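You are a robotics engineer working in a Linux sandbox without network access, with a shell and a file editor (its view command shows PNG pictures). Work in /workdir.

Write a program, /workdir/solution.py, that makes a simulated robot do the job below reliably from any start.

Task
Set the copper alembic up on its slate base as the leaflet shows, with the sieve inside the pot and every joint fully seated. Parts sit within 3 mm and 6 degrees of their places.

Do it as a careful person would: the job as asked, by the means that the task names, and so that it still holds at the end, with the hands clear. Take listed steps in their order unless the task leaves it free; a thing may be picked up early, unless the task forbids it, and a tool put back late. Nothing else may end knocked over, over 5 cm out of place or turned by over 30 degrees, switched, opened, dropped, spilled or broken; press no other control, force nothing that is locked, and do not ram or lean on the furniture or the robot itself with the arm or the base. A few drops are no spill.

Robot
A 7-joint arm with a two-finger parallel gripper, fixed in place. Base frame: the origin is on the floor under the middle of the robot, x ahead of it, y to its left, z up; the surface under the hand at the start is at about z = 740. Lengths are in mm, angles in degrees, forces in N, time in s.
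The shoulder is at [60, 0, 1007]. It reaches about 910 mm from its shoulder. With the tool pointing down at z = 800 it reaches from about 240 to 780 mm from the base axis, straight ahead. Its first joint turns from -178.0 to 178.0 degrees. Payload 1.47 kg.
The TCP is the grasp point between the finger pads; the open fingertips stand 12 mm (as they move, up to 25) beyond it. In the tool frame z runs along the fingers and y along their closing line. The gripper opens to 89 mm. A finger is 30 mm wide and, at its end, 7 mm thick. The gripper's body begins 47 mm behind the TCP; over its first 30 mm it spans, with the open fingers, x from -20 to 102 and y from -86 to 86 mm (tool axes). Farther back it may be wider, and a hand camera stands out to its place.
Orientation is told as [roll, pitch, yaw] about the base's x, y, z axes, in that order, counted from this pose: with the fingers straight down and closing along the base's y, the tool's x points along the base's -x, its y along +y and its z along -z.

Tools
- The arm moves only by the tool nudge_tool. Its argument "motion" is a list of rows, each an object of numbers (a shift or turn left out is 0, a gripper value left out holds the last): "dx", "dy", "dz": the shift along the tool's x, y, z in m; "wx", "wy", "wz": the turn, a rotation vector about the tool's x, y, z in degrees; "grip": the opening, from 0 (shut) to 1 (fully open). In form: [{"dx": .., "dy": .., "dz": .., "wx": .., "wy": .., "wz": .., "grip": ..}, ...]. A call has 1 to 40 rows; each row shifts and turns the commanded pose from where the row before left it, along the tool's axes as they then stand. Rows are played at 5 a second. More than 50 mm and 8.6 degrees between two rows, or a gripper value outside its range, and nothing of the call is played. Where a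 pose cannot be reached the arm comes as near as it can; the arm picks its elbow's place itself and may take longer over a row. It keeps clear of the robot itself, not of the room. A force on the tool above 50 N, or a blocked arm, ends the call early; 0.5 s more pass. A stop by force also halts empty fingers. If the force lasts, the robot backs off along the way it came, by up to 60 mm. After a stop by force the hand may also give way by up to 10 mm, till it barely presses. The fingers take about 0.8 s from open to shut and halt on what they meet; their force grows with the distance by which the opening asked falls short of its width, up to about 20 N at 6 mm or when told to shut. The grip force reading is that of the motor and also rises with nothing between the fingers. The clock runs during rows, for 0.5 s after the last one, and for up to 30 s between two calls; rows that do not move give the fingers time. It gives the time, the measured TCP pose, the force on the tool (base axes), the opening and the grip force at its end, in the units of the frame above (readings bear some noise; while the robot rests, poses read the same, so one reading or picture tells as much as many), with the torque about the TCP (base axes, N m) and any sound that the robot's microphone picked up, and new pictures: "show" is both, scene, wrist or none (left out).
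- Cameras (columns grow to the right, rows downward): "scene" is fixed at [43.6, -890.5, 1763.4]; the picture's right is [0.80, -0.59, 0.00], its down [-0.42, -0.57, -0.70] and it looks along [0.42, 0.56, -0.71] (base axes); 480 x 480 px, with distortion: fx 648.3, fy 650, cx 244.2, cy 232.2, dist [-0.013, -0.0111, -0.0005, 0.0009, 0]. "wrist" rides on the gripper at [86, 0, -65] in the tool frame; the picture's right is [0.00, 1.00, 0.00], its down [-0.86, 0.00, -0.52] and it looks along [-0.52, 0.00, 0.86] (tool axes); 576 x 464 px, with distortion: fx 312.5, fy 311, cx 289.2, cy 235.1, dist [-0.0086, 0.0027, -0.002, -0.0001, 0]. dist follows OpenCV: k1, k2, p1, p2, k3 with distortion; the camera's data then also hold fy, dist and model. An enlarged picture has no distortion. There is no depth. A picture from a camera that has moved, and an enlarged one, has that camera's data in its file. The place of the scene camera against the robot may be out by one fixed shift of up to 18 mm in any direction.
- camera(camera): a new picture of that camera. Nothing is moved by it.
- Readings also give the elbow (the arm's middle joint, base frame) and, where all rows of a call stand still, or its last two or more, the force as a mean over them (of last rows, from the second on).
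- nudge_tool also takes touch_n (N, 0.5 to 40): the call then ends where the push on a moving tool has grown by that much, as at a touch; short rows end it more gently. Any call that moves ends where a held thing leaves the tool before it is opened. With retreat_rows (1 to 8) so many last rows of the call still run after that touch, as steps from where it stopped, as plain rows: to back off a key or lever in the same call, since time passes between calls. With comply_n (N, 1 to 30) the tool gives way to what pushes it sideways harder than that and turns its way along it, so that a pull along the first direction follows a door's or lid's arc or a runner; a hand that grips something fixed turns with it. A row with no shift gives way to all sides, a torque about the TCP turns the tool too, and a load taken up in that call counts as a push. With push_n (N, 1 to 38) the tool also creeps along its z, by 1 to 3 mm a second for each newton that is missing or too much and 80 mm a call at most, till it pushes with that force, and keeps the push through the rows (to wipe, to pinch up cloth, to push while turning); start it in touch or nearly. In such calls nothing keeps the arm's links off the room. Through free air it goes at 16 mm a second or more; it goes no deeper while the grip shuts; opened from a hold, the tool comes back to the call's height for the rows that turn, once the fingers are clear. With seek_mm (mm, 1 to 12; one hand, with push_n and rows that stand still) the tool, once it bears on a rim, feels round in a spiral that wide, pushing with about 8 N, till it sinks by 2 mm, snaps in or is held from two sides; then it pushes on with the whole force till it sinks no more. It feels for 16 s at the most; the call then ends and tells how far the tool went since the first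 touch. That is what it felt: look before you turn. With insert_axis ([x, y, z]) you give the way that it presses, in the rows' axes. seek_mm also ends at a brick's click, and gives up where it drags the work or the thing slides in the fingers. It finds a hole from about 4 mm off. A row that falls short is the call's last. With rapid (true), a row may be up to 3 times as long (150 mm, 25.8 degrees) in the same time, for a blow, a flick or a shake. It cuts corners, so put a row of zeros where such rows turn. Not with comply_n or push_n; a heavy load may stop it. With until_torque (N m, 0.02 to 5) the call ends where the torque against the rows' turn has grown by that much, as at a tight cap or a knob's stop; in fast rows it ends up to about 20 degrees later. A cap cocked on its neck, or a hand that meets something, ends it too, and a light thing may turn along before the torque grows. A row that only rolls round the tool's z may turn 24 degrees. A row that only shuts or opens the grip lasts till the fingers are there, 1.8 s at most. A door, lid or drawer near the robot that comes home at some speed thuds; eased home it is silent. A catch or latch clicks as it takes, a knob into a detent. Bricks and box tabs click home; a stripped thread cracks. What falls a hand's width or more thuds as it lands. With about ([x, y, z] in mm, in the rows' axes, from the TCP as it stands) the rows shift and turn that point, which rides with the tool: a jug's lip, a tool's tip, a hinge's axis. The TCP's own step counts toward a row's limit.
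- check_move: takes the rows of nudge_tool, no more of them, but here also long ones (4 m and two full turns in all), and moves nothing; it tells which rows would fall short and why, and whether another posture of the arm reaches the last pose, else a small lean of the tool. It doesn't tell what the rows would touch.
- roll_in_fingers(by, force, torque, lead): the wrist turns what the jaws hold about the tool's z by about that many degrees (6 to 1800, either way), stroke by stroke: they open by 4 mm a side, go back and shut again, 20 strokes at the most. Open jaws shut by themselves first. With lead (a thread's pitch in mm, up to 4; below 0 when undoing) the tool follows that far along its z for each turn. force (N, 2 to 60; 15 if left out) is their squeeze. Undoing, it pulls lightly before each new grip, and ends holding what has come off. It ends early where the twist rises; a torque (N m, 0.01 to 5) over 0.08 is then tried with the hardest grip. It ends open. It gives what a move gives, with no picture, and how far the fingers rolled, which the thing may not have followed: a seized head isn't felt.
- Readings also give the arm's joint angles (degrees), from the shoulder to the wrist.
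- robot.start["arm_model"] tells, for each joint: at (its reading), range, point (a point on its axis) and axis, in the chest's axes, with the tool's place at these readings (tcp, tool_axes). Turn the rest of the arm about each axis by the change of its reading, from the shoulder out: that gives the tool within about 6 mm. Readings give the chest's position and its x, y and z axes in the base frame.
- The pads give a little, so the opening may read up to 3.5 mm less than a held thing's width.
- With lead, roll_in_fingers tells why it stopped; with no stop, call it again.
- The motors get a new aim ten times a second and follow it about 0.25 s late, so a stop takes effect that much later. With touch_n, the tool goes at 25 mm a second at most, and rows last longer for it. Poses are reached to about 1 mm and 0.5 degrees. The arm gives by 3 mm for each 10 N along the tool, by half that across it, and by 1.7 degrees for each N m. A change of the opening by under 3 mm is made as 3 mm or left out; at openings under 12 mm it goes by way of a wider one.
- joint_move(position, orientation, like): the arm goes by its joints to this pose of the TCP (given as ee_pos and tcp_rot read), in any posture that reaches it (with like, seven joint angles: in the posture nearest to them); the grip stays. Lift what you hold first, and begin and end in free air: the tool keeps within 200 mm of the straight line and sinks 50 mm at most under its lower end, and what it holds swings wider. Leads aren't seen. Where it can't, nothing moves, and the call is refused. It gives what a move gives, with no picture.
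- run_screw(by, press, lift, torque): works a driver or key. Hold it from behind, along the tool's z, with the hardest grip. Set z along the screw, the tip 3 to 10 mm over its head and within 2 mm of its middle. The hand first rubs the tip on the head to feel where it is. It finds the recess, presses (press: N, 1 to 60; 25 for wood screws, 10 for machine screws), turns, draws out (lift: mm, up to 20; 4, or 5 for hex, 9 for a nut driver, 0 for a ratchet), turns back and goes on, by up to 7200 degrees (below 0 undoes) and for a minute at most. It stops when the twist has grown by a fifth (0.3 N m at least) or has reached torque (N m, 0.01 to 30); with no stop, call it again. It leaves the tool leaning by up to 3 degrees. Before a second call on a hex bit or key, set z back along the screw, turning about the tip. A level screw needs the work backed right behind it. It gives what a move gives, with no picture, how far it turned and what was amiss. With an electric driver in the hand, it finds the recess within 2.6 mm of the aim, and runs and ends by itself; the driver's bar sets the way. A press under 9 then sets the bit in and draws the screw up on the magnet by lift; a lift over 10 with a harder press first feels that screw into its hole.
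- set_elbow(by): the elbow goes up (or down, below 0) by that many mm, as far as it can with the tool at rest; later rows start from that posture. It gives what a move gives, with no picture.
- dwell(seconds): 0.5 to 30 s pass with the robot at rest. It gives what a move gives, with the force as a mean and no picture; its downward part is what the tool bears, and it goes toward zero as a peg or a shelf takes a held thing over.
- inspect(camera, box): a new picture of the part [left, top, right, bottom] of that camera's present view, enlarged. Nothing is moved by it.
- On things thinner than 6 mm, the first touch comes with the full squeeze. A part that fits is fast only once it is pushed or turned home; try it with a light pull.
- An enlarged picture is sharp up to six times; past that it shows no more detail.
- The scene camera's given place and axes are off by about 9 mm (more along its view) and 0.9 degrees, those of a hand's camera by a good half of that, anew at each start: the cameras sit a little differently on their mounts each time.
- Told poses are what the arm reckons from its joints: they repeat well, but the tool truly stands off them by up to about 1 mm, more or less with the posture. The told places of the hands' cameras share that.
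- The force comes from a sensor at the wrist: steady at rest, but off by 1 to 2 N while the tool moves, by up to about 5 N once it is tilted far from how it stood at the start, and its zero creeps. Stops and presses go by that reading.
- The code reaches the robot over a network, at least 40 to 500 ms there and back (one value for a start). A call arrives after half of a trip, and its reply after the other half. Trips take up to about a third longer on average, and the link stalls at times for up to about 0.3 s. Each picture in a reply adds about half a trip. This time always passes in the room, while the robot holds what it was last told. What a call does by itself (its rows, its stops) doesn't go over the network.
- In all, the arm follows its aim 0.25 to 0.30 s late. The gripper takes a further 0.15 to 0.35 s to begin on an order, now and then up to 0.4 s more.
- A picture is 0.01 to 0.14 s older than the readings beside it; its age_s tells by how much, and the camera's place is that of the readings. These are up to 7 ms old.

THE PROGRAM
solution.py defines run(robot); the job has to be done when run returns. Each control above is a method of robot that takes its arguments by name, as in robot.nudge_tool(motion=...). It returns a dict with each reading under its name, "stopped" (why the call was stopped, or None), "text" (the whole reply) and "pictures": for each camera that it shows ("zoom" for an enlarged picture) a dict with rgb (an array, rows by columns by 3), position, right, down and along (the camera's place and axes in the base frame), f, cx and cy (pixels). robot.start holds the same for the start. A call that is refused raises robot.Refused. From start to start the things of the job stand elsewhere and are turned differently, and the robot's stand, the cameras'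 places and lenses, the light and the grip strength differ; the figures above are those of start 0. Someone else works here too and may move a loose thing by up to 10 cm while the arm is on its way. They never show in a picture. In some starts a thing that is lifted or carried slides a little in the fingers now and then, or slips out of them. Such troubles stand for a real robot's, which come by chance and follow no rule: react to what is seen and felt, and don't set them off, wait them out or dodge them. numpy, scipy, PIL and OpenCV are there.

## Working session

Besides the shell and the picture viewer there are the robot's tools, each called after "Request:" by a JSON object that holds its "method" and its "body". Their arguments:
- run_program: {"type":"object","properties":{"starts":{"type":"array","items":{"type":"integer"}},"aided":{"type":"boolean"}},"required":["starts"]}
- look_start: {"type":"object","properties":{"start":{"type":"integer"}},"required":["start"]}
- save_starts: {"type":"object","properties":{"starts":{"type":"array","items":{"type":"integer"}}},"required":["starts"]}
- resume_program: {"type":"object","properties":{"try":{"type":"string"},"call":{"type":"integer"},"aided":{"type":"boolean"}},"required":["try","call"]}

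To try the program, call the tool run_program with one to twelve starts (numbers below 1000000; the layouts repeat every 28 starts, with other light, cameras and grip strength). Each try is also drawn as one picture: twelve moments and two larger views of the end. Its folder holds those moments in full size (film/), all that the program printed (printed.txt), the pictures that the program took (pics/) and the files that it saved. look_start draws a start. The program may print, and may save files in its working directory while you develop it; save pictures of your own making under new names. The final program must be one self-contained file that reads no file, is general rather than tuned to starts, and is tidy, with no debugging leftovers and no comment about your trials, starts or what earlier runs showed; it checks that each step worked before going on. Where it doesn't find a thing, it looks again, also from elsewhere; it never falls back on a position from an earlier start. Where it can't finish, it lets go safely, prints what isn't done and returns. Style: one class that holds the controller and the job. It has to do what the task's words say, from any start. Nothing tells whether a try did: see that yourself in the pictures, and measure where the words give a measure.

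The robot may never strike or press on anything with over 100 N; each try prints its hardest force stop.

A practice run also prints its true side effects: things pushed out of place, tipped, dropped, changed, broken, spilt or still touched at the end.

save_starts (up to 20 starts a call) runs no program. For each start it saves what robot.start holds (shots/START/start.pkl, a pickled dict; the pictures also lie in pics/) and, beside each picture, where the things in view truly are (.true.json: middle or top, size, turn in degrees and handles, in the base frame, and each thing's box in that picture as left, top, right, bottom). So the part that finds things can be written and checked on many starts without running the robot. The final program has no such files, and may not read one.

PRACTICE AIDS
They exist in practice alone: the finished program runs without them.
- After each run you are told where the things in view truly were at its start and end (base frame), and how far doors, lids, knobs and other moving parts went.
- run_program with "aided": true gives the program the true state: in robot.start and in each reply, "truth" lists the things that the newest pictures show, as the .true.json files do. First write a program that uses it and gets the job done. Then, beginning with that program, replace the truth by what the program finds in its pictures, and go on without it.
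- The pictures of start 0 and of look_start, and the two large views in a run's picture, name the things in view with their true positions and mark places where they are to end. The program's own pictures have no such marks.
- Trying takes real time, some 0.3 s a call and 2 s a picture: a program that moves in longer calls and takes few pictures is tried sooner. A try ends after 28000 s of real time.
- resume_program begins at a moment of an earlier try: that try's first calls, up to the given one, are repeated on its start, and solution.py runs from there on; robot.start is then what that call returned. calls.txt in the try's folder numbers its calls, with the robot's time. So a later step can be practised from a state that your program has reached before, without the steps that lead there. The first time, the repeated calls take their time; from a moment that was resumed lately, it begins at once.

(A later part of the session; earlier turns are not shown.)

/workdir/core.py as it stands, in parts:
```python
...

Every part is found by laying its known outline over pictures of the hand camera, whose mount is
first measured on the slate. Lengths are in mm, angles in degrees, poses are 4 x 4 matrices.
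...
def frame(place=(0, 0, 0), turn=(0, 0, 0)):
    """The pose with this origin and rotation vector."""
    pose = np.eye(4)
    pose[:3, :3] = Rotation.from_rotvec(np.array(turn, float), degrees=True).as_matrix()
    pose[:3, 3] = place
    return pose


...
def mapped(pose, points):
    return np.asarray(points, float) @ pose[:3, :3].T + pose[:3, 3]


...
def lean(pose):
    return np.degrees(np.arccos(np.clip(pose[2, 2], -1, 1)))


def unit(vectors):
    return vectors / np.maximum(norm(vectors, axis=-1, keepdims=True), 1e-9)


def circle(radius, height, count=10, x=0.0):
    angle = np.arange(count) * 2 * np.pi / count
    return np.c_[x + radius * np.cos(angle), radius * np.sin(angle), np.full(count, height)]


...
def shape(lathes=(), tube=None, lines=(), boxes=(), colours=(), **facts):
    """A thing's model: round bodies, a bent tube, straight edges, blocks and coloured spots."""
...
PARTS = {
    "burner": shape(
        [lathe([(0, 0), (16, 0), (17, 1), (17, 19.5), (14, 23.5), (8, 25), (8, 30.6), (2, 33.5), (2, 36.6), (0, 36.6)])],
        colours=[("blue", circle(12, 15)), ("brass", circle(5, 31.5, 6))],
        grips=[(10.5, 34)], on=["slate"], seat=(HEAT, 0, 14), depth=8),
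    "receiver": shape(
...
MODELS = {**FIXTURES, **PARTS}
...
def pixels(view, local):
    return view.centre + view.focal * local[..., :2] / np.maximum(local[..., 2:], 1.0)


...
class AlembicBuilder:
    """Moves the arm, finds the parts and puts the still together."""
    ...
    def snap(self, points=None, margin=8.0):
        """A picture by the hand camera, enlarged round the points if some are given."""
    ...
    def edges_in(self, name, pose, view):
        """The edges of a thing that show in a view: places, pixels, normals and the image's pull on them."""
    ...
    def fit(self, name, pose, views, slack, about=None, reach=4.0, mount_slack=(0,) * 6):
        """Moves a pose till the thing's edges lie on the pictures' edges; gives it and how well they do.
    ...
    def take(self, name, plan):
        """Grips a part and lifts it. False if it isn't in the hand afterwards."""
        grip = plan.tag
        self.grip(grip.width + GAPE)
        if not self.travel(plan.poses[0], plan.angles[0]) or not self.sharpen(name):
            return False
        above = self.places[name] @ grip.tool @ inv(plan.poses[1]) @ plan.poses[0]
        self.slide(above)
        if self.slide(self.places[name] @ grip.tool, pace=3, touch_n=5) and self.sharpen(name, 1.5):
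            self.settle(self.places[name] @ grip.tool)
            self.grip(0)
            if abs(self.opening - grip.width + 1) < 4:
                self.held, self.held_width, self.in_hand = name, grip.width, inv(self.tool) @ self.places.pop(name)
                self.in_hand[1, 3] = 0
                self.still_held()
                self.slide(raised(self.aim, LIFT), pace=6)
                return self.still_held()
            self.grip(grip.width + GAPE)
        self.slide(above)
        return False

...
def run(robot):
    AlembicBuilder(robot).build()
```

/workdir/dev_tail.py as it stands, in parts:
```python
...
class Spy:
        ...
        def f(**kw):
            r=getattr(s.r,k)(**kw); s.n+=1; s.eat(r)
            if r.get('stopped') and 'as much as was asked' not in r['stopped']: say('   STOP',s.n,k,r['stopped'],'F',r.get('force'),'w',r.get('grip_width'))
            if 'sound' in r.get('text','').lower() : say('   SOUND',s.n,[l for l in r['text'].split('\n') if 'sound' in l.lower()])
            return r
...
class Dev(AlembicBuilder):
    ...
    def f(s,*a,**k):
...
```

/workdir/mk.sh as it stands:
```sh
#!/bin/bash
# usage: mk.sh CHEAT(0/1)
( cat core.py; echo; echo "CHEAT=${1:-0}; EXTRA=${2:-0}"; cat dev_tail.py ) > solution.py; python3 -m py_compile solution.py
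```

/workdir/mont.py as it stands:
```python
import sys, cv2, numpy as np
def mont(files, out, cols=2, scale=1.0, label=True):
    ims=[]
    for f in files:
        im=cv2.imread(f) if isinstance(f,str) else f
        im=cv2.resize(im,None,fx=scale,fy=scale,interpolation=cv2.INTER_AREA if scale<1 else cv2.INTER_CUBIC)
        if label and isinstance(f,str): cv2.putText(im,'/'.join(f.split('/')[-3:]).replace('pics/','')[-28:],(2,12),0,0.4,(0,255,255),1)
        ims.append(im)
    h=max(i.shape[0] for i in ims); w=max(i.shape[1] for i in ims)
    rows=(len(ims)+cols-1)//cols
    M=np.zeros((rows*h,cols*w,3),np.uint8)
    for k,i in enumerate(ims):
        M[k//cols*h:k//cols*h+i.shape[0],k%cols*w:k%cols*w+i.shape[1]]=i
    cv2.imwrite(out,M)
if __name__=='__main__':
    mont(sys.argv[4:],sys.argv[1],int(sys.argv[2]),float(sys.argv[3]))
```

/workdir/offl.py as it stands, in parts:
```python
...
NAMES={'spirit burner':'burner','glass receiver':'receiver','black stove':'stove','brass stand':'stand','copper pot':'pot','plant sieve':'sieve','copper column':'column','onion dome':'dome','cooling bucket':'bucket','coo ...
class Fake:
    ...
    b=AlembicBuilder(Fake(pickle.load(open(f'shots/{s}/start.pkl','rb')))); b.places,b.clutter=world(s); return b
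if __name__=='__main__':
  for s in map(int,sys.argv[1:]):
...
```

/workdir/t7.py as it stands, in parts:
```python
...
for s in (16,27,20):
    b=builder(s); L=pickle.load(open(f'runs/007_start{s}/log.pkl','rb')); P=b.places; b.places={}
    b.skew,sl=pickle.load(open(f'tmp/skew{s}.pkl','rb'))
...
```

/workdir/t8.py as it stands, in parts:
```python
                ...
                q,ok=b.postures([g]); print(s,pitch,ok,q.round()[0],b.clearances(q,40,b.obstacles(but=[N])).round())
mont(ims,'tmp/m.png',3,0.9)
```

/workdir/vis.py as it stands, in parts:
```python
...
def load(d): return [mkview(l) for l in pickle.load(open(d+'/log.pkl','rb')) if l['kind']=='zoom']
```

```bash
cd /workdir; cat > rl.py <<'E'
import glob,pickle,cv2,numpy as np
import core
from core import *
from offl import Fake,NAMES,pose_of
from mont import mont
class Run:
    def __init__(s,d):
        s.d=d; D=pickle.load(open(d+'/log.pkl','rb')); s.L=D['log']; s.b=AlembicBuilder(Fake(D['start'])); s.b.skew=D['skew']; s.end=D['places']
        s.files=sorted(glob.glob(d+'/pics/*_zoom.png'),key=lambda f:int(f.split('/')[-1].split('_')[0])); s.b.table=s.end['slate'][2,3]
        if len(s.files)!=len(s.L): print('count mismatch',d,len(s.files),len(s.L))
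    def view(s,i):
        l=s.L[i]; b=s.b; rgb=cv2.imread(s.files[i])[...,::-1].copy(); T=l['told']
        pic=dict(rgb=rgb,position=T[:3,3],right=T[:3,0],down=T[:3,1],along=T[:3,2],f=l['focal'],cx=l['centre'][0],cy=l['centre'][1])
        class R:
            def inspect(q,**k): return {'pictures':{'zoom':pic}}
        b.robot=R(); b.tool=l['tool']; b.opening=l['opening']; b.held=l['held']; b.in_hand=l['in_hand']; b.places=dict(l['places'])
        v=b.snap(); v.rgb=rgb; v.index=i; v.l=l; v.run=s; return v
    def use(s,v): s.b.places=dict(v.l['places']); return s.b
def sightings(r,name,extra=True):
    """(view index, pose, kind)"""
    out=[]
    for i,l in enumerate(r.L):
        top=l['stack'][-1] if l['stack'] else ('','')
        t=l['truth'].get(name)
        if top==('sharpen',name): p=l['places'][name]; kind='look'
        elif top[0]=='still_held' and l['held']==name: p=l['tool']@l['in_hand']; kind='hand'
        elif top[0]=='extra' and extra and t and name in l['places']: p=l['places'][name]; kind='extra'
        else: continue
        if t and name in PARTS:
            d=np.array(t['centre'])-mapped(p,(0,0,PARTS[name].height/2))
            if norm(d)>12 and kind!='extra': continue
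            if abs(d[2])>2.5 and kind!='hand': p=frame(d)@p
        out.append((i,p,kind))
    return out
def crop(b,v,name,p,size=420,dots=True,pts=None):
    cam=v.told@b.skew; w=pixels(v,mapped(inv(cam),mapped(p,MODELS[name].skin if pts is None else pts)))
    H,W=v.rgb.shape[:2]; lo=np.clip(w.min(0)-8,0,[W,H]); hi=np.clip(w.max(0)+8,0,[W,H]); k=size/max((hi-lo).max(),40); o=(lo+hi)/2-size/2/k
    im=cv2.warpAffine(v.rgb[...,::-1],np.array([[k,0,-o[0]*k],[0,k,-o[1]*k]]),(size,size),flags=cv2.INTER_CUBIC)
    if im.mean()<110 or name=='stove': im=(255*(im/255.)**0.7).astype(np.uint8)
    if dots:
        _,e,_,_=b.edges_in(name,p,v)
        for x in e: cv2.circle(im,tuple(np.round((x-o)*k*8).astype(int)),7,(0,255,0),-1,cv2.LINE_AA,3)
    cv2.putText(im,f'{v.run.d[-7:]} {v.index}',(2,12),0,0.4,(255,0,0)); return im
def refit(r,name,i,p,kind):
    v=r.view(i); b=r.use(v); t=1.5*(name=='neck' or lean(p)>20)
    p2,u=b.fit(name,p,[v],(1.5,1.5,0.7,0.3,0.3,t),about=frame(mapped(p,MODELS[name].middle)),reach=3)
    return v,p2,u
if __name__=='__main__':
    import sys
    name=sys.argv[1]; ims=[]
    for a in sys.argv[2:]:
        d,idx=a.split(':'); r=Run('runs/'+d); S=sightings(r,name)
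        if not idx: print(d,[(i,k) for i,p,k in S]); continue
        for i,p,k in S:
            if str(i) in idx.split(','):
                v,p2,u=refit(r,name,i,p,k); ims.append(crop(r.b,v,name,p2))
    if ims: mont(ims,'tmp/m.png',3)
E
for n in bucket neck; do python3 rl.py $n 009_start4: 010_start2: 010_start20:; done; python3 mont.py tmp/m2.png 4 0.55 $(ls runs/010_start2/pics/*_zoom.png | tail -12)
```

```text
009_start4 [(44, 'look'), (45, 'look'), (46, 'hand'), (47, 'hand'), (48, 'hand'), (50, 'look')]
010_start2 [(57, 'look'), (58, 'look'), (59, 'hand'), (60, 'hand'), (61, 'hand'), (63, 'look'), (106, 'extra'), (107, 'extra'), (108, 'extra'), (109, 'extra'), (110, 'extra'), (111, 'extra'), (112, 'extra'), (113, 'extra'), (114, 'extra'), (115, 'extra')]
010_start20 [(61, 'look'), (62, 'look'), (63, 'hand'), (64, 'hand'), (65, 'hand'), (67, 'look'), (110, 'extra'), (111, 'extra'), (112, 'extra'), (113, 'extra'), (114, 'extra'), (115, 'extra'), (116, 'extra'), (117, 'extra'), (118, 'extra'), (119, 'extra'), (120, 'extra'), (121, 'extra')]
009_start4 [(85, 'look'), (86, 'look'), (87, 'hand'), (88, 'hand')]
010_start2 [(91, 'look'), (92, 'look'), (93, 'hand'), (94, 'hand'), (95, 'hand'), (98, 'look'), (104, 'look'), (106, 'extra'), (107, 'extra'), (108, 'extra'), (109, 'extra'), (110, 'extra'), (111, 'extra'), (112, 'extra'), (113, 'extra'), (114, 'extra'), (115, 'extra')]
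010_start20 [(95, 'look'), (96, 'look'), (97, 'hand'), (98, 'hand'), (99, 'hand'), (102, 'look'), (108, 'look'), (110, 'extra'), (111, 'extra'), (112, 'extra'), (113, 'extra'), (114, 'extra'), (115, 'extra'), (116, 'extra'), (117, 'extra'), (118, 'extra'), (119, 'extra'), (120, 'extra'), (121, 'extra')]
```

View /workdir/tmp/m2.png

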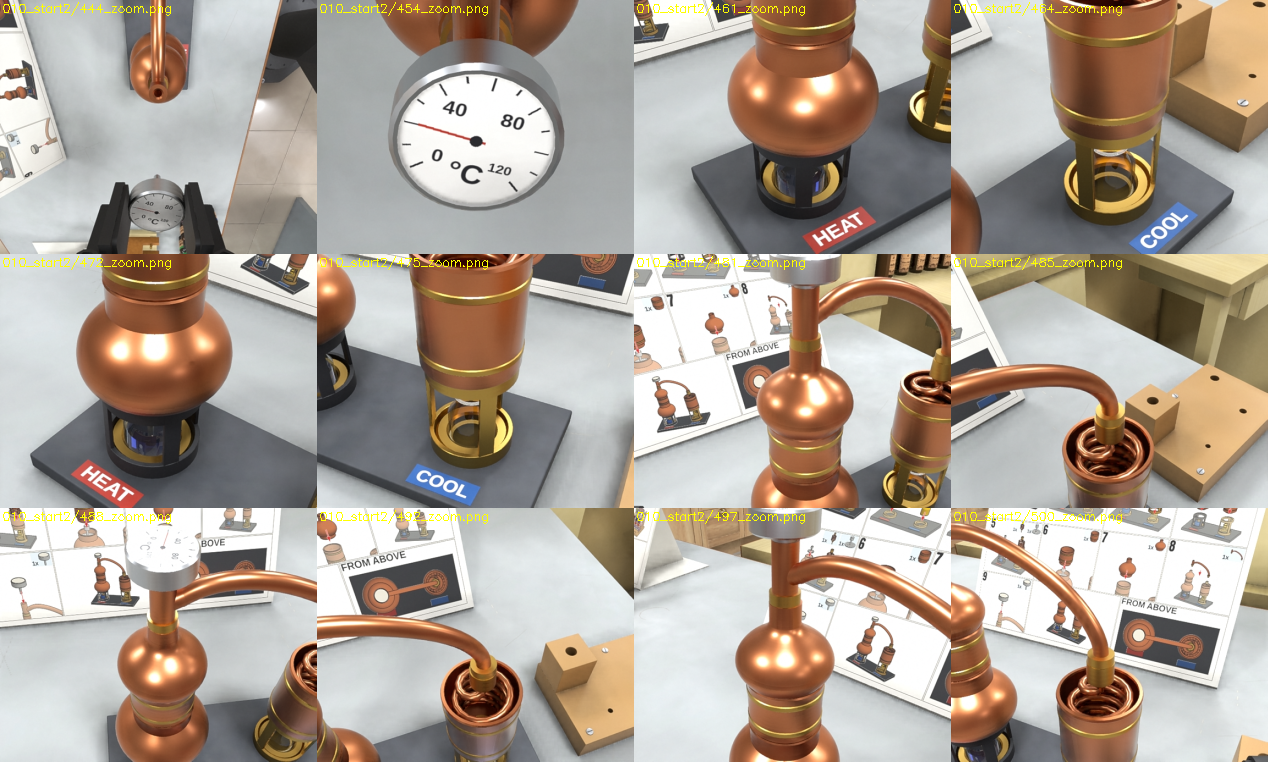

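```bash
cd /workdir; cat > tomo.py <<'E'
from rl import *
import sys
RUNS=[Run(d) for d in sorted(glob.glob('runs/009_*')+glob.glob('runs/01[0-2]_*')) if glob.glob(d+'/log.pkl')]
def gather(name):
    out=[]
    for r in RUNS:
        for i,p,k in sightings(r,name):
            v,p2,u=refit(r,name,i,p,k)
            if u>0.35 and len(r.use(v).edges_in(name,p2,v)[0])>60: out.append((v,p2,k))
    return out
def strength(v,cam,pts,tan):
    l=mapped(inv(cam),pts); w=pixels(v,l); a=unit(pixels(v,mapped(inv(cam),pts+0.1*tan))-w); n=np.stack([a[...,1],-a[...,0]],-1)
    f=lambda s:cv2.remap(v.image,(w+s*n).astype(np.float32),None,cv2.INTER_LINEAR,borderMode=cv2.BORDER_REPLICATE)
    st=norm(f(.75)-f(-.75),axis=2); return np.sqrt(st)
def tomo(name,G,K=8,bi=0):
    M=MODELS[name]; b0=M.lathes if bi is None else [M.lathes[j] for j in bi]
    R=max(b.corner[:,0].max() for b in b0)+4; Z0=min(b.corner[:,1].min() for b in b0)-4; Z1=max(b.corner[:,1].max() for b in b0)+4
    rr,zz=np.meshgrid(np.arange(0,R,1/K),np.arange(Z1,Z0,-1/K)); acc=np.zeros(rr.shape); cnt=np.zeros(rr.shape)
    for body in b0:
        feats=np.r_[body.corner,body.walls[:,:2]]; feats=feats[feats[:,0]>0]
        near=np.hypot(rr[...,None]-feats[:,0],zz[...,None]-feats[:,1]); own=near.argmin(2); own[near.min(2)>2.6]=-1
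        for v,p,k in G:
            b=v.run.use(v); P,_,_,_=b.edges_in(name,p,v); L=mapped(inv(p),P)-body.origin; cam=v.told@b.skew
            rz=np.c_[np.hypot(L[:,0],L[:,1]),L[:,2]]; ang=np.arctan2(L[:,1],L[:,0])
            for j,ft in enumerate(feats):
                a=ang[norm(rz-ft,axis=1)<1e-3]
                m=own==j
                if not len(a) or not m.any(): continue
                wall=j>=(body.corner[:,0]>0).sum()
                if not wall: a=a[::3]
                c,s=np.cos(a),np.sin(a); r_,z_=rr[m][:,None],zz[m][:,None]
                pts=np.stack([r_*c,r_*s,z_+0*c],-1)+body.origin
                if wall: nr,nz=body.walls[j-(body.corner[:,0]>0).sum(),2:]; tan=np.stack([-nz*c,-nz*s,nr+0*c],-1)
                else: tan=np.stack([-s,c,0*c],-1)
                S=strength(v,cam,mapped(p,pts),tan@p[:3,:3].T); acc[m]+=S.sum(1); cnt[m]+=S.shape[1]
    E=acc/np.maximum(cnt,1); im=cv2.applyColorMap(np.clip((E-0.1)/0.5*255,0,255).astype(np.uint8),cv2.COLORMAP_INFERNO)
    for r in range(0,int(R),5): im[:,r*K]=im[:,r*K]//2+50; cv2.putText(im,str(r),(r*K+1,10),0,0.33,(255,255,255))
    for z in range(int(np.ceil(Z0/5))*5,int(Z1),5): y=min(int(round((Z1-z)*K)),len(im)-1); im[y]=im[y]//2+50; cv2.putText(im,str(z),(1,y-1),0,0.33,(255,255,255))
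    for body in b0:
        for r,z in body.corner: cv2.circle(im,(int(round(r*K)),int(round((Z1-z)*K))),2,(0,255,0),-1)
    cv2.putText(im,f'{name} {len(G)}',(20,24),0,0.4,(0,255,255)); return im
if __name__=='__main__':
    ims=[]
    for a in sys.argv[1:]:
        n,*bi=a.split(':'); ims.append(tomo(n,gather(n),10,[int(x) for x in bi] or None))
    H=max(i.shape[0] for i in ims); cv2.imwrite('tmp/m.png',np.hstack([np.pad(i,((0,H-len(i)),(0,4),(0,0))) for i in ims]))
E
time python3 tomo.py bucket pot column dome
```

```text
real	0m28.157s
user	0m41.165s
sys	0m1.435s
```

View /workdir/tmp/m.png

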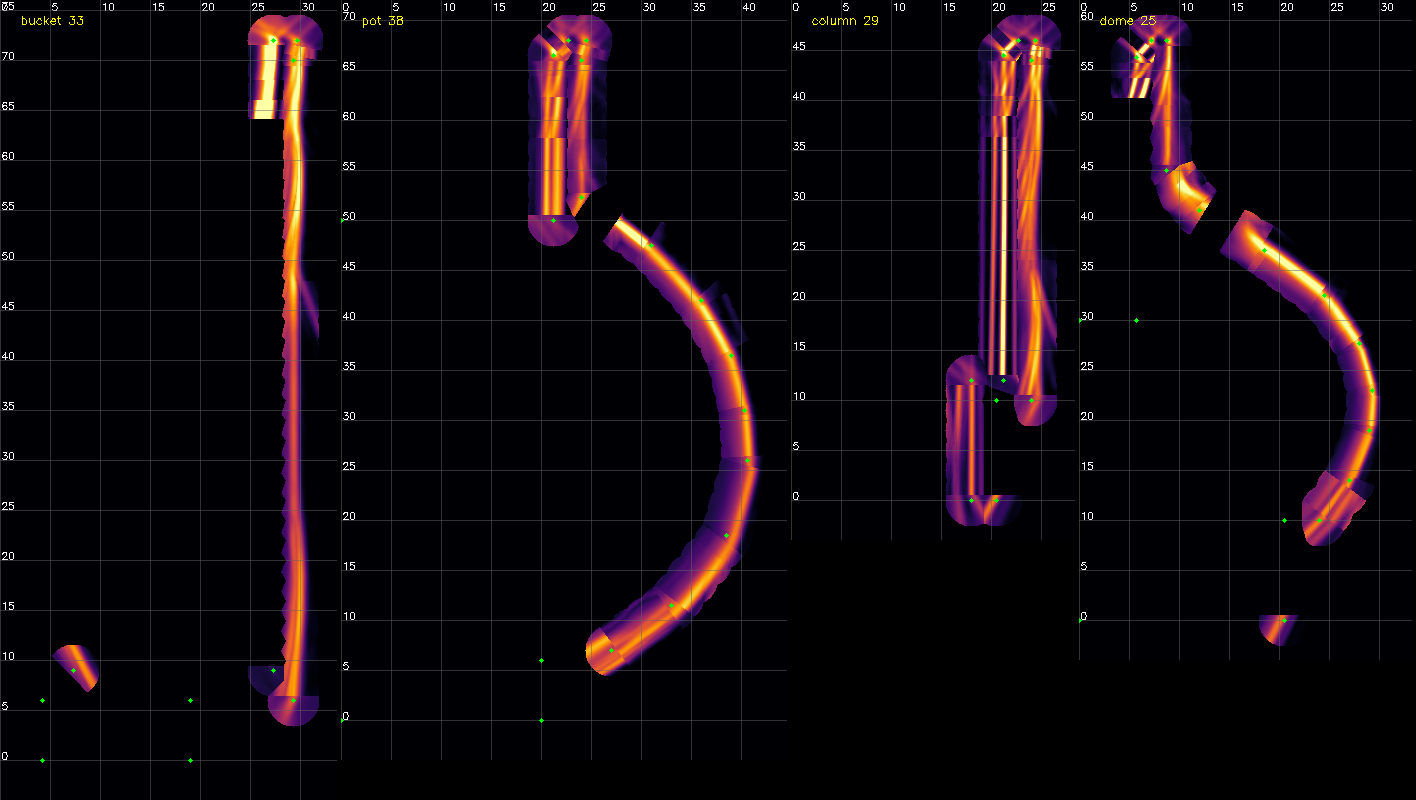

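```bash
cd /workdir; sed -n '243,250p;272,279p' runs/010_start20/calls.txt; cat > solution.py <<'E'
import numpy as np
def run(robot):
    def show(t,r): print(t,r['ee_pos'],r['tcp_rot'],'F',r['force'],'T',r['torque'],(r['stopped'] or '')[:20])
    show('rest',robot.dwell(seconds=1))
    r=robot.nudge_tool(motion=[{'dz':0.0012}]*16,touch_n=4); show('touch',r); print(r['text'][:600])
    show('dwell',robot.dwell(seconds=1))
    for i in range(7):
        show('step',robot.nudge_tool(motion=[{'dz':0.001},{},{},{}]))
    show('dwell',robot.dwell(seconds=1))
E
```

```text
243 419.3 s nudge_tool
244 419.5 s inspect
245 419.8 s inspect
246 423.2 s nudge_tool
247 425.8 s nudge_tool
248 427.2 s nudge_tool
249 428.3 s dwell
250 431.2 s nudge_tool
272 474.4 s nudge_tool
273 475.5 s nudge_tool
274 476.6 s nudge_tool
275 485.3 s nudge_tool
276 489.9 s nudge_tool
277 491.2 s nudge_tool
278 492.4 s dwell
279 495.3 s nudge_tool
```

Request:
{"method": "resume_program", "body": {"try": "010_start20", "call": 246, "aided": true}}

```text
start 20: the program ran to its end; ended at 441 s after 11 calls; force stops 0; side effects: al bucket is still touched; picture: runs/011_start20/film.png
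truly, at the start (base frame, mm): spirit burner middle [270.0, 545.0, 758.0], turned -26.0 degrees; glass receiver middle [530.0, 213.0, 760.0], turned 24.0 degrees; black stove middle [412.0, 350.0, 766.0], turned -85.0 degrees; brass stand middle [388.0, 521.0, 773.0], turned 53.0 degrees; copper pot middle [312.0, 440.0, 774.0], turned -27.0 degrees; plant sieve middle [565.0, 590.0, 756.0], turned 129.0 degrees; copper column middle [345.0, 602.0, 763.0], turned 23.0 degrees; onion dome middle [218.0, 494.0, 769.0], turned 28.0 degrees; cooling bucket middle [721.0, 81.0, 776.0], turned 138.0 degrees; cooling coil middle [609.0, 141.0, 763.0], turned -48.0 degrees; swan neck middle [817.0, 194.0, 803.0], turned -45.0 degrees; dial thermometer middle [740.0, 369.0, 757.0], turned 38.0 degrees; slate alembic base middle [601.0, 332.0, 751.0], turned -45.0 degrees
truly, at the end (base frame, mm): spirit burner middle [555.0, 378.0, 772.0], turned -59.0 degrees; glass receiver middle [647.0, 287.0, 774.0], turned 14.0 degrees; black stove middle [555.0, 379.0, 780.0], turned -73.0 degrees; brass stand middle [648.0, 287.0, 787.0], turned 16.0 degrees; copper pot middle [556.0, 379.0, 833.0], turned -45.0 degrees; plant sieve middle [565.0, 590.0, 756.0], turned 129.0 degrees; copper column middle [345.0, 602.0, 763.0], turned 23.0 degrees; onion dome middle [218.0, 494.0, 769.0], turned 28.0 degrees; cooling bucket middle [648.0, 288.0, 849.0], turned 165.0 degrees; cooling coil middle [609.0, 141.0, 763.0], turned -48.0 degrees; swan neck middle [817.0, 194.0, 803.0], turned -45.0 degrees; dial thermometer middle [746.0, 180.0, 771.0], turned 52.0 degrees; slate alembic base middle [601.0, 332.0, 751.0], turned -45.0 degrees; alembic leaflet middle [827.0, 543.0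, 873.0], turned -46.0 degrees
rest [647.8, 287.9, 890.5] [0.1, 0.3, -150.4] F [0.0, -0.1, -1.6] T [-0.01, -0.02, 0.0] 
touch [647.8, 287.4, 882.3] [0.1, 0.2, -150.4] F [-0.6, -0.9, -0.4] T [-0.06, 0.05, 0.0] stopped in row 10: t
time: 427.5
ee_pos: [647.8, 287.4, 882.3]
tcp_rot: [0.1, 0.2, -150.4]
force: [-0.6, -0.9, -0.4]
torque: [-0.06, 0.05, 0.0]
grip_width: 58.7
grasp_force: 28.4
joint angles: [30.1, 41.2, -6.1, 72.2, 4.2, 66.6, -5.7]
elbow: [264.0, 112.1, 1193.1]
joints allow a turn about the tool's z of: [200.0, -190.0]
chest position: [0.1, -0.1, 1007.1]
chest axes: [[1.0, 0.0, 0.0], [0.0, 1.0, 0.0], [0.0, 0.0, 1.0]]
stopped in row 10: the force on the tool changed by as much as was asked; the commanded pose now lies on the row's line, as far along as the tool got
dwell [648.0, 287.6, 882.4] [0.1, 0.2, -150.4] F [-0.3, -0.8, -0.8] T [-0.05, 0.06, -0.01] 
step [647.9, 287.6, 882.4] [0.1, 0.3, -150.4] F [-0.2, -0.5, -0.4] T [-0.02, 0.02, 0.0] 
step [647.2, 287.1, 880.3] [0.1, 0.1, -150.4] F [-0.6, -1.0, -1.9] T [-0.04, 0.08, 0.0] 
step [647.5, 288.0, 879.9] [0.1, 0.2, -150.4] F [-0.1, -0.4, -1.4] T [-0.03, 0.02, 0.0] 
step [647.4, 287.9, 879.1] [0.2, 0.1, -150.4] F [-0.5, -1.1, -0.3] T [-0.09, 0.07, 0.01] 
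step [647.4, 287.9, 879.0] [0.2, 0.1, -150.4] F [-0.5, -1.0, -0.4] T [-0.11, 0.06, 0.01] 
step [647.3, 287.7, 878.7] [0.1, 0.3, -150.4] F [-0.2, -1.0, 1.7] T [-0.04, 0.01, 0.02] 
step [647.7, 287.8, 878.7] [0.1, 0.3, -150.3] F [-1.3, -1.3, 3.6] T [-0.04, 0.06, 0.01] 
dwell [647.7, 287.8, 878.7] [0.1, 0.3, -150.3] F [-1.2, -1.3, 3.7] T [-0.03, 0.07, 0.02]
```

```bash
cd /workdir; ./mk.sh 1 0; cat >> solution.py <<'E'
Dev.hemmed_in=lambda s:[]
STEPS=[]
E
```

```text
(no output)
```

Request:
{"method": "run_program", "body": {"starts": [1,3,5,7,10,14,16,18,23,26], "aided": true}}

```text
start 1: the program ran to its end; ended at 92 s after 53 calls; force stops 0; side effects: none; picture: runs/012_start1/film.png
truly, at the start (base frame, mm): spirit burner middle [336.0, 598.0, 758.0], turned 142.0 degrees; glass receiver middle [541.0, 145.0, 760.0], turned -153.0 degrees; black stove middle [554.0, 463.0, 766.0], turned 22.0 degrees; brass stand middle [200.0, 557.0, 773.0], turned -135.0 degrees; copper pot middle [274.0, 384.0, 774.0], turned 129.0 degrees; plant sieve middle [383.0, 460.0, 756.0], turned -90.0 degrees; copper column middle [376.0, 286.0, 763.0], turned 75.0 degrees; onion dome middle [312.0, 506.0, 769.0], turned 57.0 degrees; cooling bucket middle [594.0, 67.0, 776.0], turned 121.0 degrees; cooling coil middle [699.0, 82.0, 763.0], turned 41.0 degrees; swan neck middle [746.0, 195.0, 803.0], turned -45.0 degrees; dial thermometer middle [841.0, 224.0, 757.0], turned 14.0 degrees
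truly, at the end (base frame, mm): spirit burner middle [336.0, 598.0, 758.0], turned 142.0 degrees; glass receiver middle [541.0, 145.0, 760.0], turned -153.0 degrees; brass stand middle [200.0, 557.0, 773.0], turned -135.0 degrees; plant sieve middle [383.0, 460.0, 756.0], turned -90.0 degrees; copper column middle [376.0, 286.0, 763.0], turned 75.0 degrees; onion dome middle [312.0, 506.0, 769.0], turned 57.0 degrees; cooling bucket middle [594.0, 67.0, 776.0], turned 121.0 degrees; cooling coil middle [699.0, 82.0, 763.0], turned 41.0 degrees; swan neck middle [746.0, 195.0, 803.0], turned -45.0 degrees; dial thermometer middle [841.0, 224.0, 757.0], turned 14.0 degrees; slate alembic base middle [530.0, 332.0, 751.0], turned -45.0 degrees; alembic leaflet middle [707.0, 608.0, 873.0], turned -31.0 degrees
Not set up: burner, receiver, stove, stand, pot, bucket, sieve, coil, column, dome, neck, thermometer

start 3: the program ran to its end; ended at 84 s after 52 calls; force stops 0; side effects: none; picture: runs/012_start3/film.png
truly, at the start (base frame, mm): spirit burner middle [272.0, 349.0, 758.0], turned 162.0 degrees; glass receiver middle [534.0, 407.0, 760.0], turned 65.0 degrees; black stove middle [257.0, 625.0, 766.0], turned 88.0 degrees; brass stand middle [292.0, 774.0, 773.0], turned 142.0 degrees; copper pot middle [126.0, 518.0, 774.0], turned -56.0 degrees; plant sieve middle [401.0, 192.0, 756.0], turned -129.0 degrees; copper column middle [329.0, 500.0, 763.0], turned -135.0 degrees; onion dome middle [449.0, 544.0, 769.0], turned 137.0 degrees; cooling bucket middle [574.0, 74.0, 776.0], turned 136.0 degrees; cooling coil middle [492.0, 150.0, 763.0], turned 173.0 degrees; swan neck middle [640.0, 230.0, 803.0], turned -45.0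 degrees; dial thermometer middle [496.0, 454.0, 757.0], turned -17.0 degrees; slate alembic base middle [424.0, 368.0, 751.0], turned -45.0 degrees
truly, at the end (base frame, mm): spirit burner middle [272.0, 349.0, 758.0], turned 162.0 degrees; glass receiver middle [534.0, 407.0, 760.0], turned 65.0 degrees; black stove middle [257.0, 625.0, 766.0], turned 88.0 degrees; brass stand middle [292.0, 774.0, 773.0], turned 142.0 degrees; copper pot middle [126.0, 518.0, 774.0], turned -56.0 degrees; plant sieve middle [401.0, 192.0, 756.0], turned -129.0 degrees; copper column middle [329.0, 500.0, 763.0], turned -135.0 degrees; onion dome middle [449.0, 544.0, 769.0], turned 137.0 degrees; cooling bucket middle [574.0, 74.0, 776.0], turned 136.0 degrees; cooling coil middle [492.0, 150.0, 763.0], turned 173.0 degrees; swan neck middle [640.0, 230.0, 803.0], turned -45.0 degrees; dial thermometer middle [496.0, 454.0, 757.0], turned -17.0 degrees; alembic leaflet middle [634.0, 566.0, 873.0], turned -45.0 degrees; slate alembic base middle [424.0, 368.0, 751.0], turned -45.0 degrees
Not set up: burner, receiver, stove, stand, pot, bucket, sieve, coil, column, dome, neck, thermometer

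start 5: the program ran to its end; ended at 88 s after 54 calls; force stops 0; side effects: none; picture: runs/012_start5/film.png
truly, at the start (base frame, mm): spirit burner middle [177.0, 535.0, 758.0], turned 23.0 degrees; glass receiver middle [536.0, 100.0, 760.0], turned -43.0 degrees; black stove middle [393.0, 283.0, 766.0], turned -52.0 degrees; brass stand middle [375.0, 479.0, 773.0], turned 176.0 degrees; copper pot middle [268.0, 425.0, 774.0], turned 122.0 degrees; plant sieve middle [511.0, 502.0, 756.0], turned -166.0 degrees; copper column middle [449.0, 553.0, 763.0], turned 64.0 degrees; onion dome middle [335.0, 614.0, 769.0], turned 5.0 degrees; cooling bucket middle [453.0, 205.0, 776.0], turned -137.0 degrees; cooling coil middle [593.0, 129.0, 763.0], turned -136.0 degrees; swan neck middle [746.0, 195.0, 803.0], turned -45.0 degrees; dial thermometer middle [607.0, 15.0, 757.0], turned -167.0 degrees; blue capped bottle middle [103.0, 561.0, 777.0], turned -45.0 degrees; orange capped bottle middle [59.0, 606.0, 777.0], turned -45.0 degrees; pink capped bottle middle [148.0, 607.0, 777.0], turned -45.0 degrees; black capped bottle middle [104.0, 651.0, 777.0], turned -45.0 degrees
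truly, at the end (base frame, mm): spirit burner middle [177.0, 535.0, 758.0], turned 23.0 degrees; glass receiver middle [536.0, 100.0, 760.0], turned -43.0 degrees; black stove middle [393.0, 283.0, 766.0], turned -52.0 degrees; brass stand middle [375.0, 479.0, 773.0], turned 176.0 degrees; copper pot middle [268.0, 425.0, 774.0], turned 122.0 degrees; plant sieve middle [511.0, 502.0, 756.0], turned -166.0 degrees; copper column middle [449.0, 553.0, 763.0], turned 64.0 degrees; onion dome middle [335.0, 614.0, 769.0], turned 5.0 degrees; cooling bucket middle [453.0, 205.0, 776.0], turned -137.0 degrees; cooling coil middle [593.0, 129.0, 763.0], turned -136.0 degrees; swan neck middle [746.0, 195.0, 803.0], turned -45.0 degrees; dial thermometer middle [607.0, 15.0, 757.0], turned -167.0 degrees; alembic leaflet middle [820.0, 486.0, 873.0], turned -62.0 degrees; slate alembic base middle [530.0, 332.0, 751.0], turned -45.0 degrees
Not set up: burner, receiver, stove, stand, pot, bucket, sieve, coil, column, dome, neck, thermometer

start 7: the program ran to its end; ended at 99 s after 53 calls; force stops 0; side effects: none; picture: runs/012_start7/film.png
truly, at the start (base frame, mm): spirit burner middle [54.0, 527.0, 758.0], turned -30.0 degrees; glass receiver middle [391.0, 232.0, 760.0], turned 111.0 degrees; black stove middle [142.0, 484.0, 766.0], turned 138.0 degrees; brass stand middle [453.0, 512.0, 773.0], turned 15.0 degrees; copper pot middle [198.0, 712.0, 774.0], turned -13.0 degrees; plant sieve middle [254.0, 378.0, 756.0], turned -52.0 degrees; copper column middle [103.0, 594.0, 763.0], turned 99.0 degrees; onion dome middle [240.0, 580.0, 769.0], turned 67.0 degrees; cooling bucket middle [698.0, 419.0, 776.0], turned -64.0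 degrees; cooling coil middle [588.0, 200.0, 800.0], turned -45.0 degrees; swan neck middle [605.0, 265.0, 803.0], turned -45.0 degrees; dial thermometer middle [411.0, 154.0, 757.0], turned 4.0 degrees; slate alembic base middle [389.0, 403.0, 751.0], turned -45.0 degrees
truly, at the end (base frame, mm): spirit burner middle [54.0, 527.0, 758.0], turned -30.0 degrees; glass receiver middle [391.0, 232.0, 760.0], turned 111.0 degrees; black stove middle [142.0, 484.0, 766.0], turned 138.0 degrees; brass stand middle [453.0, 512.0, 773.0], turned 15.0 degrees; plant sieve middle [254.0, 378.0, 756.0], turned -52.0 degrees; copper column middle [103.0, 594.0, 763.0], turned 99.0 degrees; onion dome middle [240.0, 580.0, 769.0], turned 67.0 degrees; cooling bucket middle [698.0, 419.0, 776.0], turned -64.0 degrees; cooling coil middle [588.0, 200.0, 800.0], turned -45.0 degrees; swan neck middle [605.0, 265.0, 803.0], turned -45.0 degrees; dial thermometer middle [411.0, 154.0, 757.0], turned 4.0 degrees; slate alembic base middle [389.0, 403.0, 751.0], turned -45.0 degrees
Not set up: burner, receiver, stove, stand, pot, bucket, sieve, coil, column, dome, neck, thermometer

start 10: the program ran to its end; ended at 96 s after 54 calls; force stops 0; side effects: none; picture: runs/012_start10/film.png
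truly, at the start (base frame, mm): spirit burner middle [292.0, 619.0, 758.0], turned -36.0 degrees; glass receiver middle [574.0, 129.0, 760.0], turned 143.0 degrees; black stove middle [401.0, 291.0, 766.0], turned 110.0 degrees; brass stand middle [221.0, 666.0, 773.0], turned -141.0 degrees; copper pot middle [312.0, 765.0, 774.0], turned -60.0 degrees; plant sieve middle [579.0, 39.0, 756.0], turned -2.0 degrees; copper column middle [278.0, 527.0, 763.0], turned 92.0 degrees; onion dome middle [417.0, 575.0, 769.0], turned 170.0 degrees; cooling bucket middle [510.0, 164.0, 776.0], turned 114.0 degrees; cooling coil middle [619.0, 54.0, 763.0], turned -25.0 degrees; swan neck middle [711.0, 230.0, 803.0], turned -45.0 degrees; dial thermometer middle [576.0, 433.0, 757.0], turned -153.0 degrees; blue capped bottle middle [68.0, 597.0, 777.0], turned -45.0 degrees; pink capped bottle middle [113.0, 642.0, 777.0], turned -45.0 degrees; orange capped bottle middle [23.0, 641.0, 777.0], turned -45.0 degrees; black capped bottle middle [68.0, 687.0, 777.0], turned -45.0 degrees
truly, at the end (base frame, mm): spirit burner middle [292.0, 619.0, 758.0], turned -36.0 degrees; glass receiver middle [574.0, 129.0, 760.0], turned 143.0 degrees; black stove middle [401.0, 291.0, 766.0], turned 110.0 degrees; brass stand middle [221.0, 666.0, 773.0], turned -141.0 degrees; copper pot middle [312.0, 765.0, 774.0], turned -60.0 degrees; plant sieve middle [579.0, 39.0, 756.0], turned -2.0 degrees; copper column middle [278.0, 527.0, 763.0], turned 92.0 degrees; onion dome middle [417.0, 575.0, 769.0], turned 170.0 degrees; cooling bucket middle [510.0, 164.0, 776.0], turned 114.0 degrees; cooling coil middle [619.0, 54.0, 763.0], turned -25.0 degrees; swan neck middle [711.0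, 230.0, 803.0], turned -45.0 degrees; dial thermometer middle [576.0, 433.0, 757.0], turned -153.0 degrees; slate alembic base middle [495.0, 368.0, 751.0], turned -45.0 degrees; alembic leaflet middle [687.0, 612.0, 873.0], turned -39.0 degrees
Not set up: burner, receiver, stove, stand, pot, bucket, sieve, coil, column, dome, neck, thermometer

start 14: the program ran to its end; ended at 81 s after 51 calls; force stops 0; side effects: none; picture: runs/012_start14/film.png
truly, at the start (base frame, mm): spirit burner middle [601.0, 311.0, 758.0], turned -129.0 degrees; glass receiver middle [716.0, -127.0, 760.0], turned 6.0 degrees; black stove middle [450.0, -57.0, 766.0], turned -1.0 degrees; brass stand middle [442.0, 193.0, 773.0], turned 82.0 degrees; copper pot middle [507.0, 407.0, 774.0], turned 4.0 degrees; plant sieve middle [682.0, -21.0, 756.0], turned 105.0 degrees; copper column middle [529.0, 280.0, 763.0], turned -119.0 degrees; onion dome middle [688.0, 416.0, 769.0], turned -175.0 degrees; cooling bucket middle [471.0, -192.0, 776.0], turned 0.0 degrees; cooling coil middle [686.0, -279.0, 763.0], turned 176.0 degrees; swan neck middle [615.0, -190.0, 803.0], turned -90.0 degrees; dial thermometer middle [380.0, 77.0, 757.0], turned -135.0 degrees; blue capped bottle middle [420.0, 524.0, 777.0], turned -90.0 degrees; pink capped bottle middle [484.0, 524.0, 777.0], turned -90.0 degrees; orange capped bottle middle [420.0, 587.0, 777.0], turned -90.0 degrees; black capped bottle middle [484.0, 587.0, 777.0], turned -90.0 degrees
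truly, at the end (base frame, mm): spirit burner middle [601.0, 311.0, 758.0], turned -129.0 degrees; glass receiver middle [716.0, -127.0, 760.0], turned 6.0 degrees; black stove middle [450.0, -57.0, 766.0], turned -1.0 degrees; brass stand middle [442.0, 193.0, 773.0], turned 82.0 degrees; plant sieve middle [682.0, -21.0, 756.0], turned 105.0 degrees; copper column middle [529.0, 280.0, 763.0], turned -119.0 degrees; cooling bucket middle [471.0, -192.0, 776.0], turned 0.0 degrees; cooling coil middle [686.0, -279.0, 763.0], turned 176.0 degrees; swan neck middle [615.0, -190.0, 803.0], turned -90.0 degrees; dial thermometer middle [380.0, 77.0, 757.0], turned -135.0 degrees; slate alembic base middle [560.0, 60.0, 751.0], turned -90.0 degrees; alembic leaflet middle [882.0, 78.0, 873.0], turned -94.0 degrees
Not set up: burner, receiver, stove, stand, pot, bucket, sieve, coil, column, dome, neck, thermometer

start 16: the program ran to its end; ended at 81 s after 52 calls; force stops 0; side effects: none; picture: runs/012_start16/film.png
truly, at the start (base frame, mm): spirit burner middle [94.0, 449.0, 758.0], turned 82.0 degrees; glass receiver middle [509.0, 52.0, 760.0], turned 177.0 degrees; black stove middle [163.0, 490.0, 766.0], turned 55.0 degrees; brass stand middle [285.0, 265.0, 773.0], turned 67.0 degrees; copper pot middle [283.0, 439.0, 774.0], turned 77.0 degrees; plant sieve middle [677.0, 239.0, 756.0], turned 34.0 degrees; copper column middle [345.0, 587.0, 763.0], turned 111.0 degrees; onion dome middle [492.0, 423.0, 769.0], turned -138.0 degrees; cooling bucket middle [584.0, -14.0, 776.0], turned -144.0 degrees; cooling coil middle [369.0, 172.0, 763.0], turned 15.0 degrees; swan neck middle [675.0, 124.0, 803.0], turned -45.0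 degrees; dial thermometer middle [489.0, -22.0, 757.0], turned -168.0 degrees; blue capped bottle middle [32.0, 491.0, 777.0], turned -45.0 degrees; pink capped bottle middle [78.0, 536.0, 777.0], turned -45.0 degrees; slate alembic base middle [460.0, 262.0, 751.0], turned -45.0 degrees; orange capped bottle middle [-12.0, 535.0, 777.0], turned -45.0 degrees
truly, at the end (base frame, mm): spirit burner middle [94.0, 449.0, 758.0], turned 82.0 degrees; glass receiver middle [509.0, 52.0, 760.0], turned 177.0 degrees; black stove middle [163.0, 490.0, 766.0], turned 55.0 degrees; brass stand middle [285.0, 265.0, 773.0], turned 67.0 degrees; copper pot middle [283.0, 439.0, 774.0], turned 77.0 degrees; plant sieve middle [677.0, 239.0, 756.0], turned 34.0 degrees; copper column middle [345.0, 587.0, 763.0], turned 111.0 degrees; onion dome middle [492.0, 423.0, 769.0], turned -138.0 degrees; cooling bucket middle [584.0, -14.0, 776.0], turned -144.0 degrees; cooling coil middle [369.0, 172.0, 763.0], turned 15.0 degrees; swan neck middle [675.0, 124.0, 803.0], turned -45.0 degrees; dial thermometer middle [489.0, -22.0, 757.0], turned -168.0 degrees; alembic leaflet middle [651.0, 482.0, 873.0], turned -44.0 degrees; slate alembic base middle [460.0, 262.0, 751.0], turned -45.0 degrees
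Not set up: burner, receiver, stove, stand, pot, bucket, sieve, coil, column, dome, neck, thermometer

start 18: the program ran to its end; ended at 82 s after 53 calls; force stops 0; side effects: none; picture: runs/012_start18/film.png
truly, at the start (base frame, mm): spirit burner middle [283.0, 675.0, 758.0], turned -11.0 degrees; glass receiver middle [518.0, 215.0, 760.0], turned 4.0 degrees; black stove middle [307.0, 546.0, 766.0], turned 151.0 degrees; brass stand middle [271.0, 787.0, 773.0], turned 159.0 degrees; copper pot middle [89.0, 560.0, 774.0], turned 125.0 degrees; plant sieve middle [395.0, 318.0, 756.0], turned 38.0 degrees; copper column middle [295.0, 348.0, 763.0], turned 55.0 degrees; onion dome middle [429.0, 593.0, 769.0], turned -116.0 degrees; cooling bucket middle [763.0, 334.0, 776.0], turned 164.0 degrees; cooling coil middle [659.0, 200.0, 800.0], turned -45.0 degrees; swan neck middle [675.0, 265.0, 803.0], turned -45.0 degrees; dial thermometer middle [573.0, 144.0, 757.0], turned -161.0 degrees; blue capped bottle middle [32.0, 632.0, 777.0], turned -45.0 degrees; slate alembic base middle [460.0, 403.0, 751.0], turned -45.0 degrees; pink capped bottle middle [78.0, 677.0, 777.0], turned -45.0 degrees
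truly, at the end (base frame, mm): spirit burner middle [283.0, 675.0, 758.0], turned -11.0 degrees; glass receiver middle [518.0, 215.0, 760.0], turned 4.0 degrees; black stove middle [307.0, 546.0, 766.0], turned 151.0 degrees; copper pot middle [89.0, 560.0, 774.0], turned 125.0 degrees; plant sieve middle [395.0, 318.0, 756.0], turned 38.0 degrees; copper column middle [295.0, 348.0, 763.0], turned 55.0 degrees; onion dome middle [429.0, 593.0, 769.0], turned -116.0 degrees; cooling bucket middle [763.0, 334.0, 776.0], turned 164.0 degrees; cooling coil middle [659.0, 200.0, 800.0], turned -45.0 degrees; swan neck middle [675.0, 265.0, 803.0], turned -45.0 degrees; dial thermometer middle [573.0, 144.0, 757.0], turned -161.0 degrees; slate alembic base middle [460.0, 403.0, 751.0], turned -45.0 degrees; alembic leaflet middle [642.0, 611.0, 873.0], turned -43.0 degrees
Not set up: burner, receiver, stove, stand, pot, bucket, sieve, coil, column, dome, neck, thermometer

start 23: the program ran to its end; ended at 104 s after 53 calls; force stops 0; side effects: none; picture: runs/012_start23/film.png
truly, at the start (base frame, mm): spirit burner middle [250.0, 392.0, 758.0], turned 76.0 degrees; glass receiver middle [674.0, -172.0, 760.0], turned 130.0 degrees; black stove middle [307.0, 195.0, 766.0], turned 109.0 degrees; brass stand middle [423.0, 556.0, 773.0], turned -97.0 degrees; copper pot middle [376.0, 291.0, 774.0], turned 87.0 degrees; plant sieve middle [531.0, 33.0, 756.0], turned -136.0 degrees; copper column middle [549.0, 437.0, 763.0], turned 138.0 degrees; onion dome middle [597.0, 306.0, 769.0], turned -61.0 degrees; cooling bucket middle [448.0, 75.0, 776.0], turned 123.0 degrees; cooling coil middle [618.0, -74.0, 763.0], turned 74.0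 degrees; swan neck middle [781.0, 18.0, 803.0], turned -45.0 degrees; dial thermometer middle [694.0, 196.0, 757.0], turned -140.0 degrees; pink capped bottle middle [184.0, 430.0, 777.0], turned -45.0 degrees; blue capped bottle middle [139.0, 385.0, 777.0], turned -45.0 degrees; black capped bottle middle [139.0, 474.0, 777.0], turned -45.0 degrees; orange capped bottle middle [94.0, 429.0, 777.0], turned -45.0 degrees
truly, at the end (base frame, mm): spirit burner middle [250.0, 392.0, 758.0], turned 76.0 degrees; glass receiver middle [674.0, -172.0, 760.0], turned 130.0 degrees; black stove middle [307.0, 195.0, 766.0], turned 109.0 degrees; brass stand middle [423.0, 556.0, 773.0], turned -97.0 degrees; copper pot middle [376.0, 291.0, 774.0], turned 87.0 degrees; plant sieve middle [531.0, 33.0, 756.0], turned -136.0 degrees; copper column middle [549.0, 437.0, 763.0], turned 138.0 degrees; onion dome middle [597.0, 306.0, 769.0], turned -61.0 degrees; cooling bucket middle [448.0, 75.0, 776.0], turned 123.0 degrees; cooling coil middle [618.0, -74.0, 763.0], turned 74.0 degrees; swan neck middle [781.0, 18.0, 803.0], turned -45.0 degrees; dial thermometer middle [694.0, 196.0, 757.0], turned -140.0 degrees; alembic leaflet middle [858.0, 286.0, 873.0], turned -50.0 degrees; slate alembic base middle [566.0, 156.0, 751.0], turned -45.0 degrees
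Not set up: burner, receiver, stove, stand, pot, bucket, sieve, coil, column, dome, neck, thermometer

start 26: the program ran to its end; ended at 84 s after 53 calls; force stops 0; side effects: none; picture: runs/012_start26/film.png
truly, at the start (base frame, mm): spirit burner middle [318.0, 615.0, 758.0], turned 59.0 degrees; glass receiver middle [586.0, 196.0, 760.0], turned -26.0 degrees; black stove middle [315.0, 363.0, 766.0], turned 104.0 degrees; brass stand middle [436.0, 456.0, 773.0], turned -13.0 degrees; copper pot middle [566.0, 509.0, 774.0], turned 104.0 degrees; plant sieve middle [595.0, 260.0, 756.0], turned -45.0 degrees; copper column middle [340.0, 535.0, 763.0], turned 159.0 degrees; onion dome middle [598.0, 660.0, 769.0], turned -5.0 degrees; cooling bucket middle [400.0, -59.0, 776.0], turned -118.0 degrees; cooling coil middle [640.0, -26.0, 763.0], turned 157.0 degrees; swan neck middle [515.0, 10.0, 803.0], turned -90.0 degrees; dial thermometer middle [328.0, 202.0, 757.0], turned 147.0 degrees; slate alembic base middle [460.0, 260.0, 751.0], turned -90.0 degrees
truly, at the end (base frame, mm): spirit burner middle [318.0, 615.0, 758.0], turned 59.0 degrees; glass receiver middle [586.0, 196.0, 760.0], turned -26.0 degrees; black stove middle [315.0, 363.0, 766.0], turned 104.0 degrees; brass stand middle [436.0, 456.0, 773.0], turned -13.0 degrees; copper pot middle [566.0, 509.0, 774.0], turned 104.0 degrees; plant sieve middle [595.0, 260.0, 756.0], turned -45.0 degrees; copper column middle [340.0, 535.0, 763.0], turned 159.0 degrees; onion dome middle [598.0, 660.0, 769.0], turned -5.0 degrees; cooling bucket middle [400.0, -59.0, 776.0], turned -118.0 degrees; cooling coil middle [640.0, -26.0, 763.0], turned 157.0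 degrees; swan neck middle [515.0, 10.0, 803.0], turned -90.0 degrees; dial thermometer middle [328.0, 202.0, 757.0], turned 147.0 degrees; slate alembic base middle [460.0, 260.0, 751.0], turned -90.0 degrees; alembic leaflet middle [762.0, 317.0, 873.0], turned -97.0 degrees
Not set up: burner, receiver, stove, stand, pot, bucket, sieve, coil, column, dome, neck, thermometer
```

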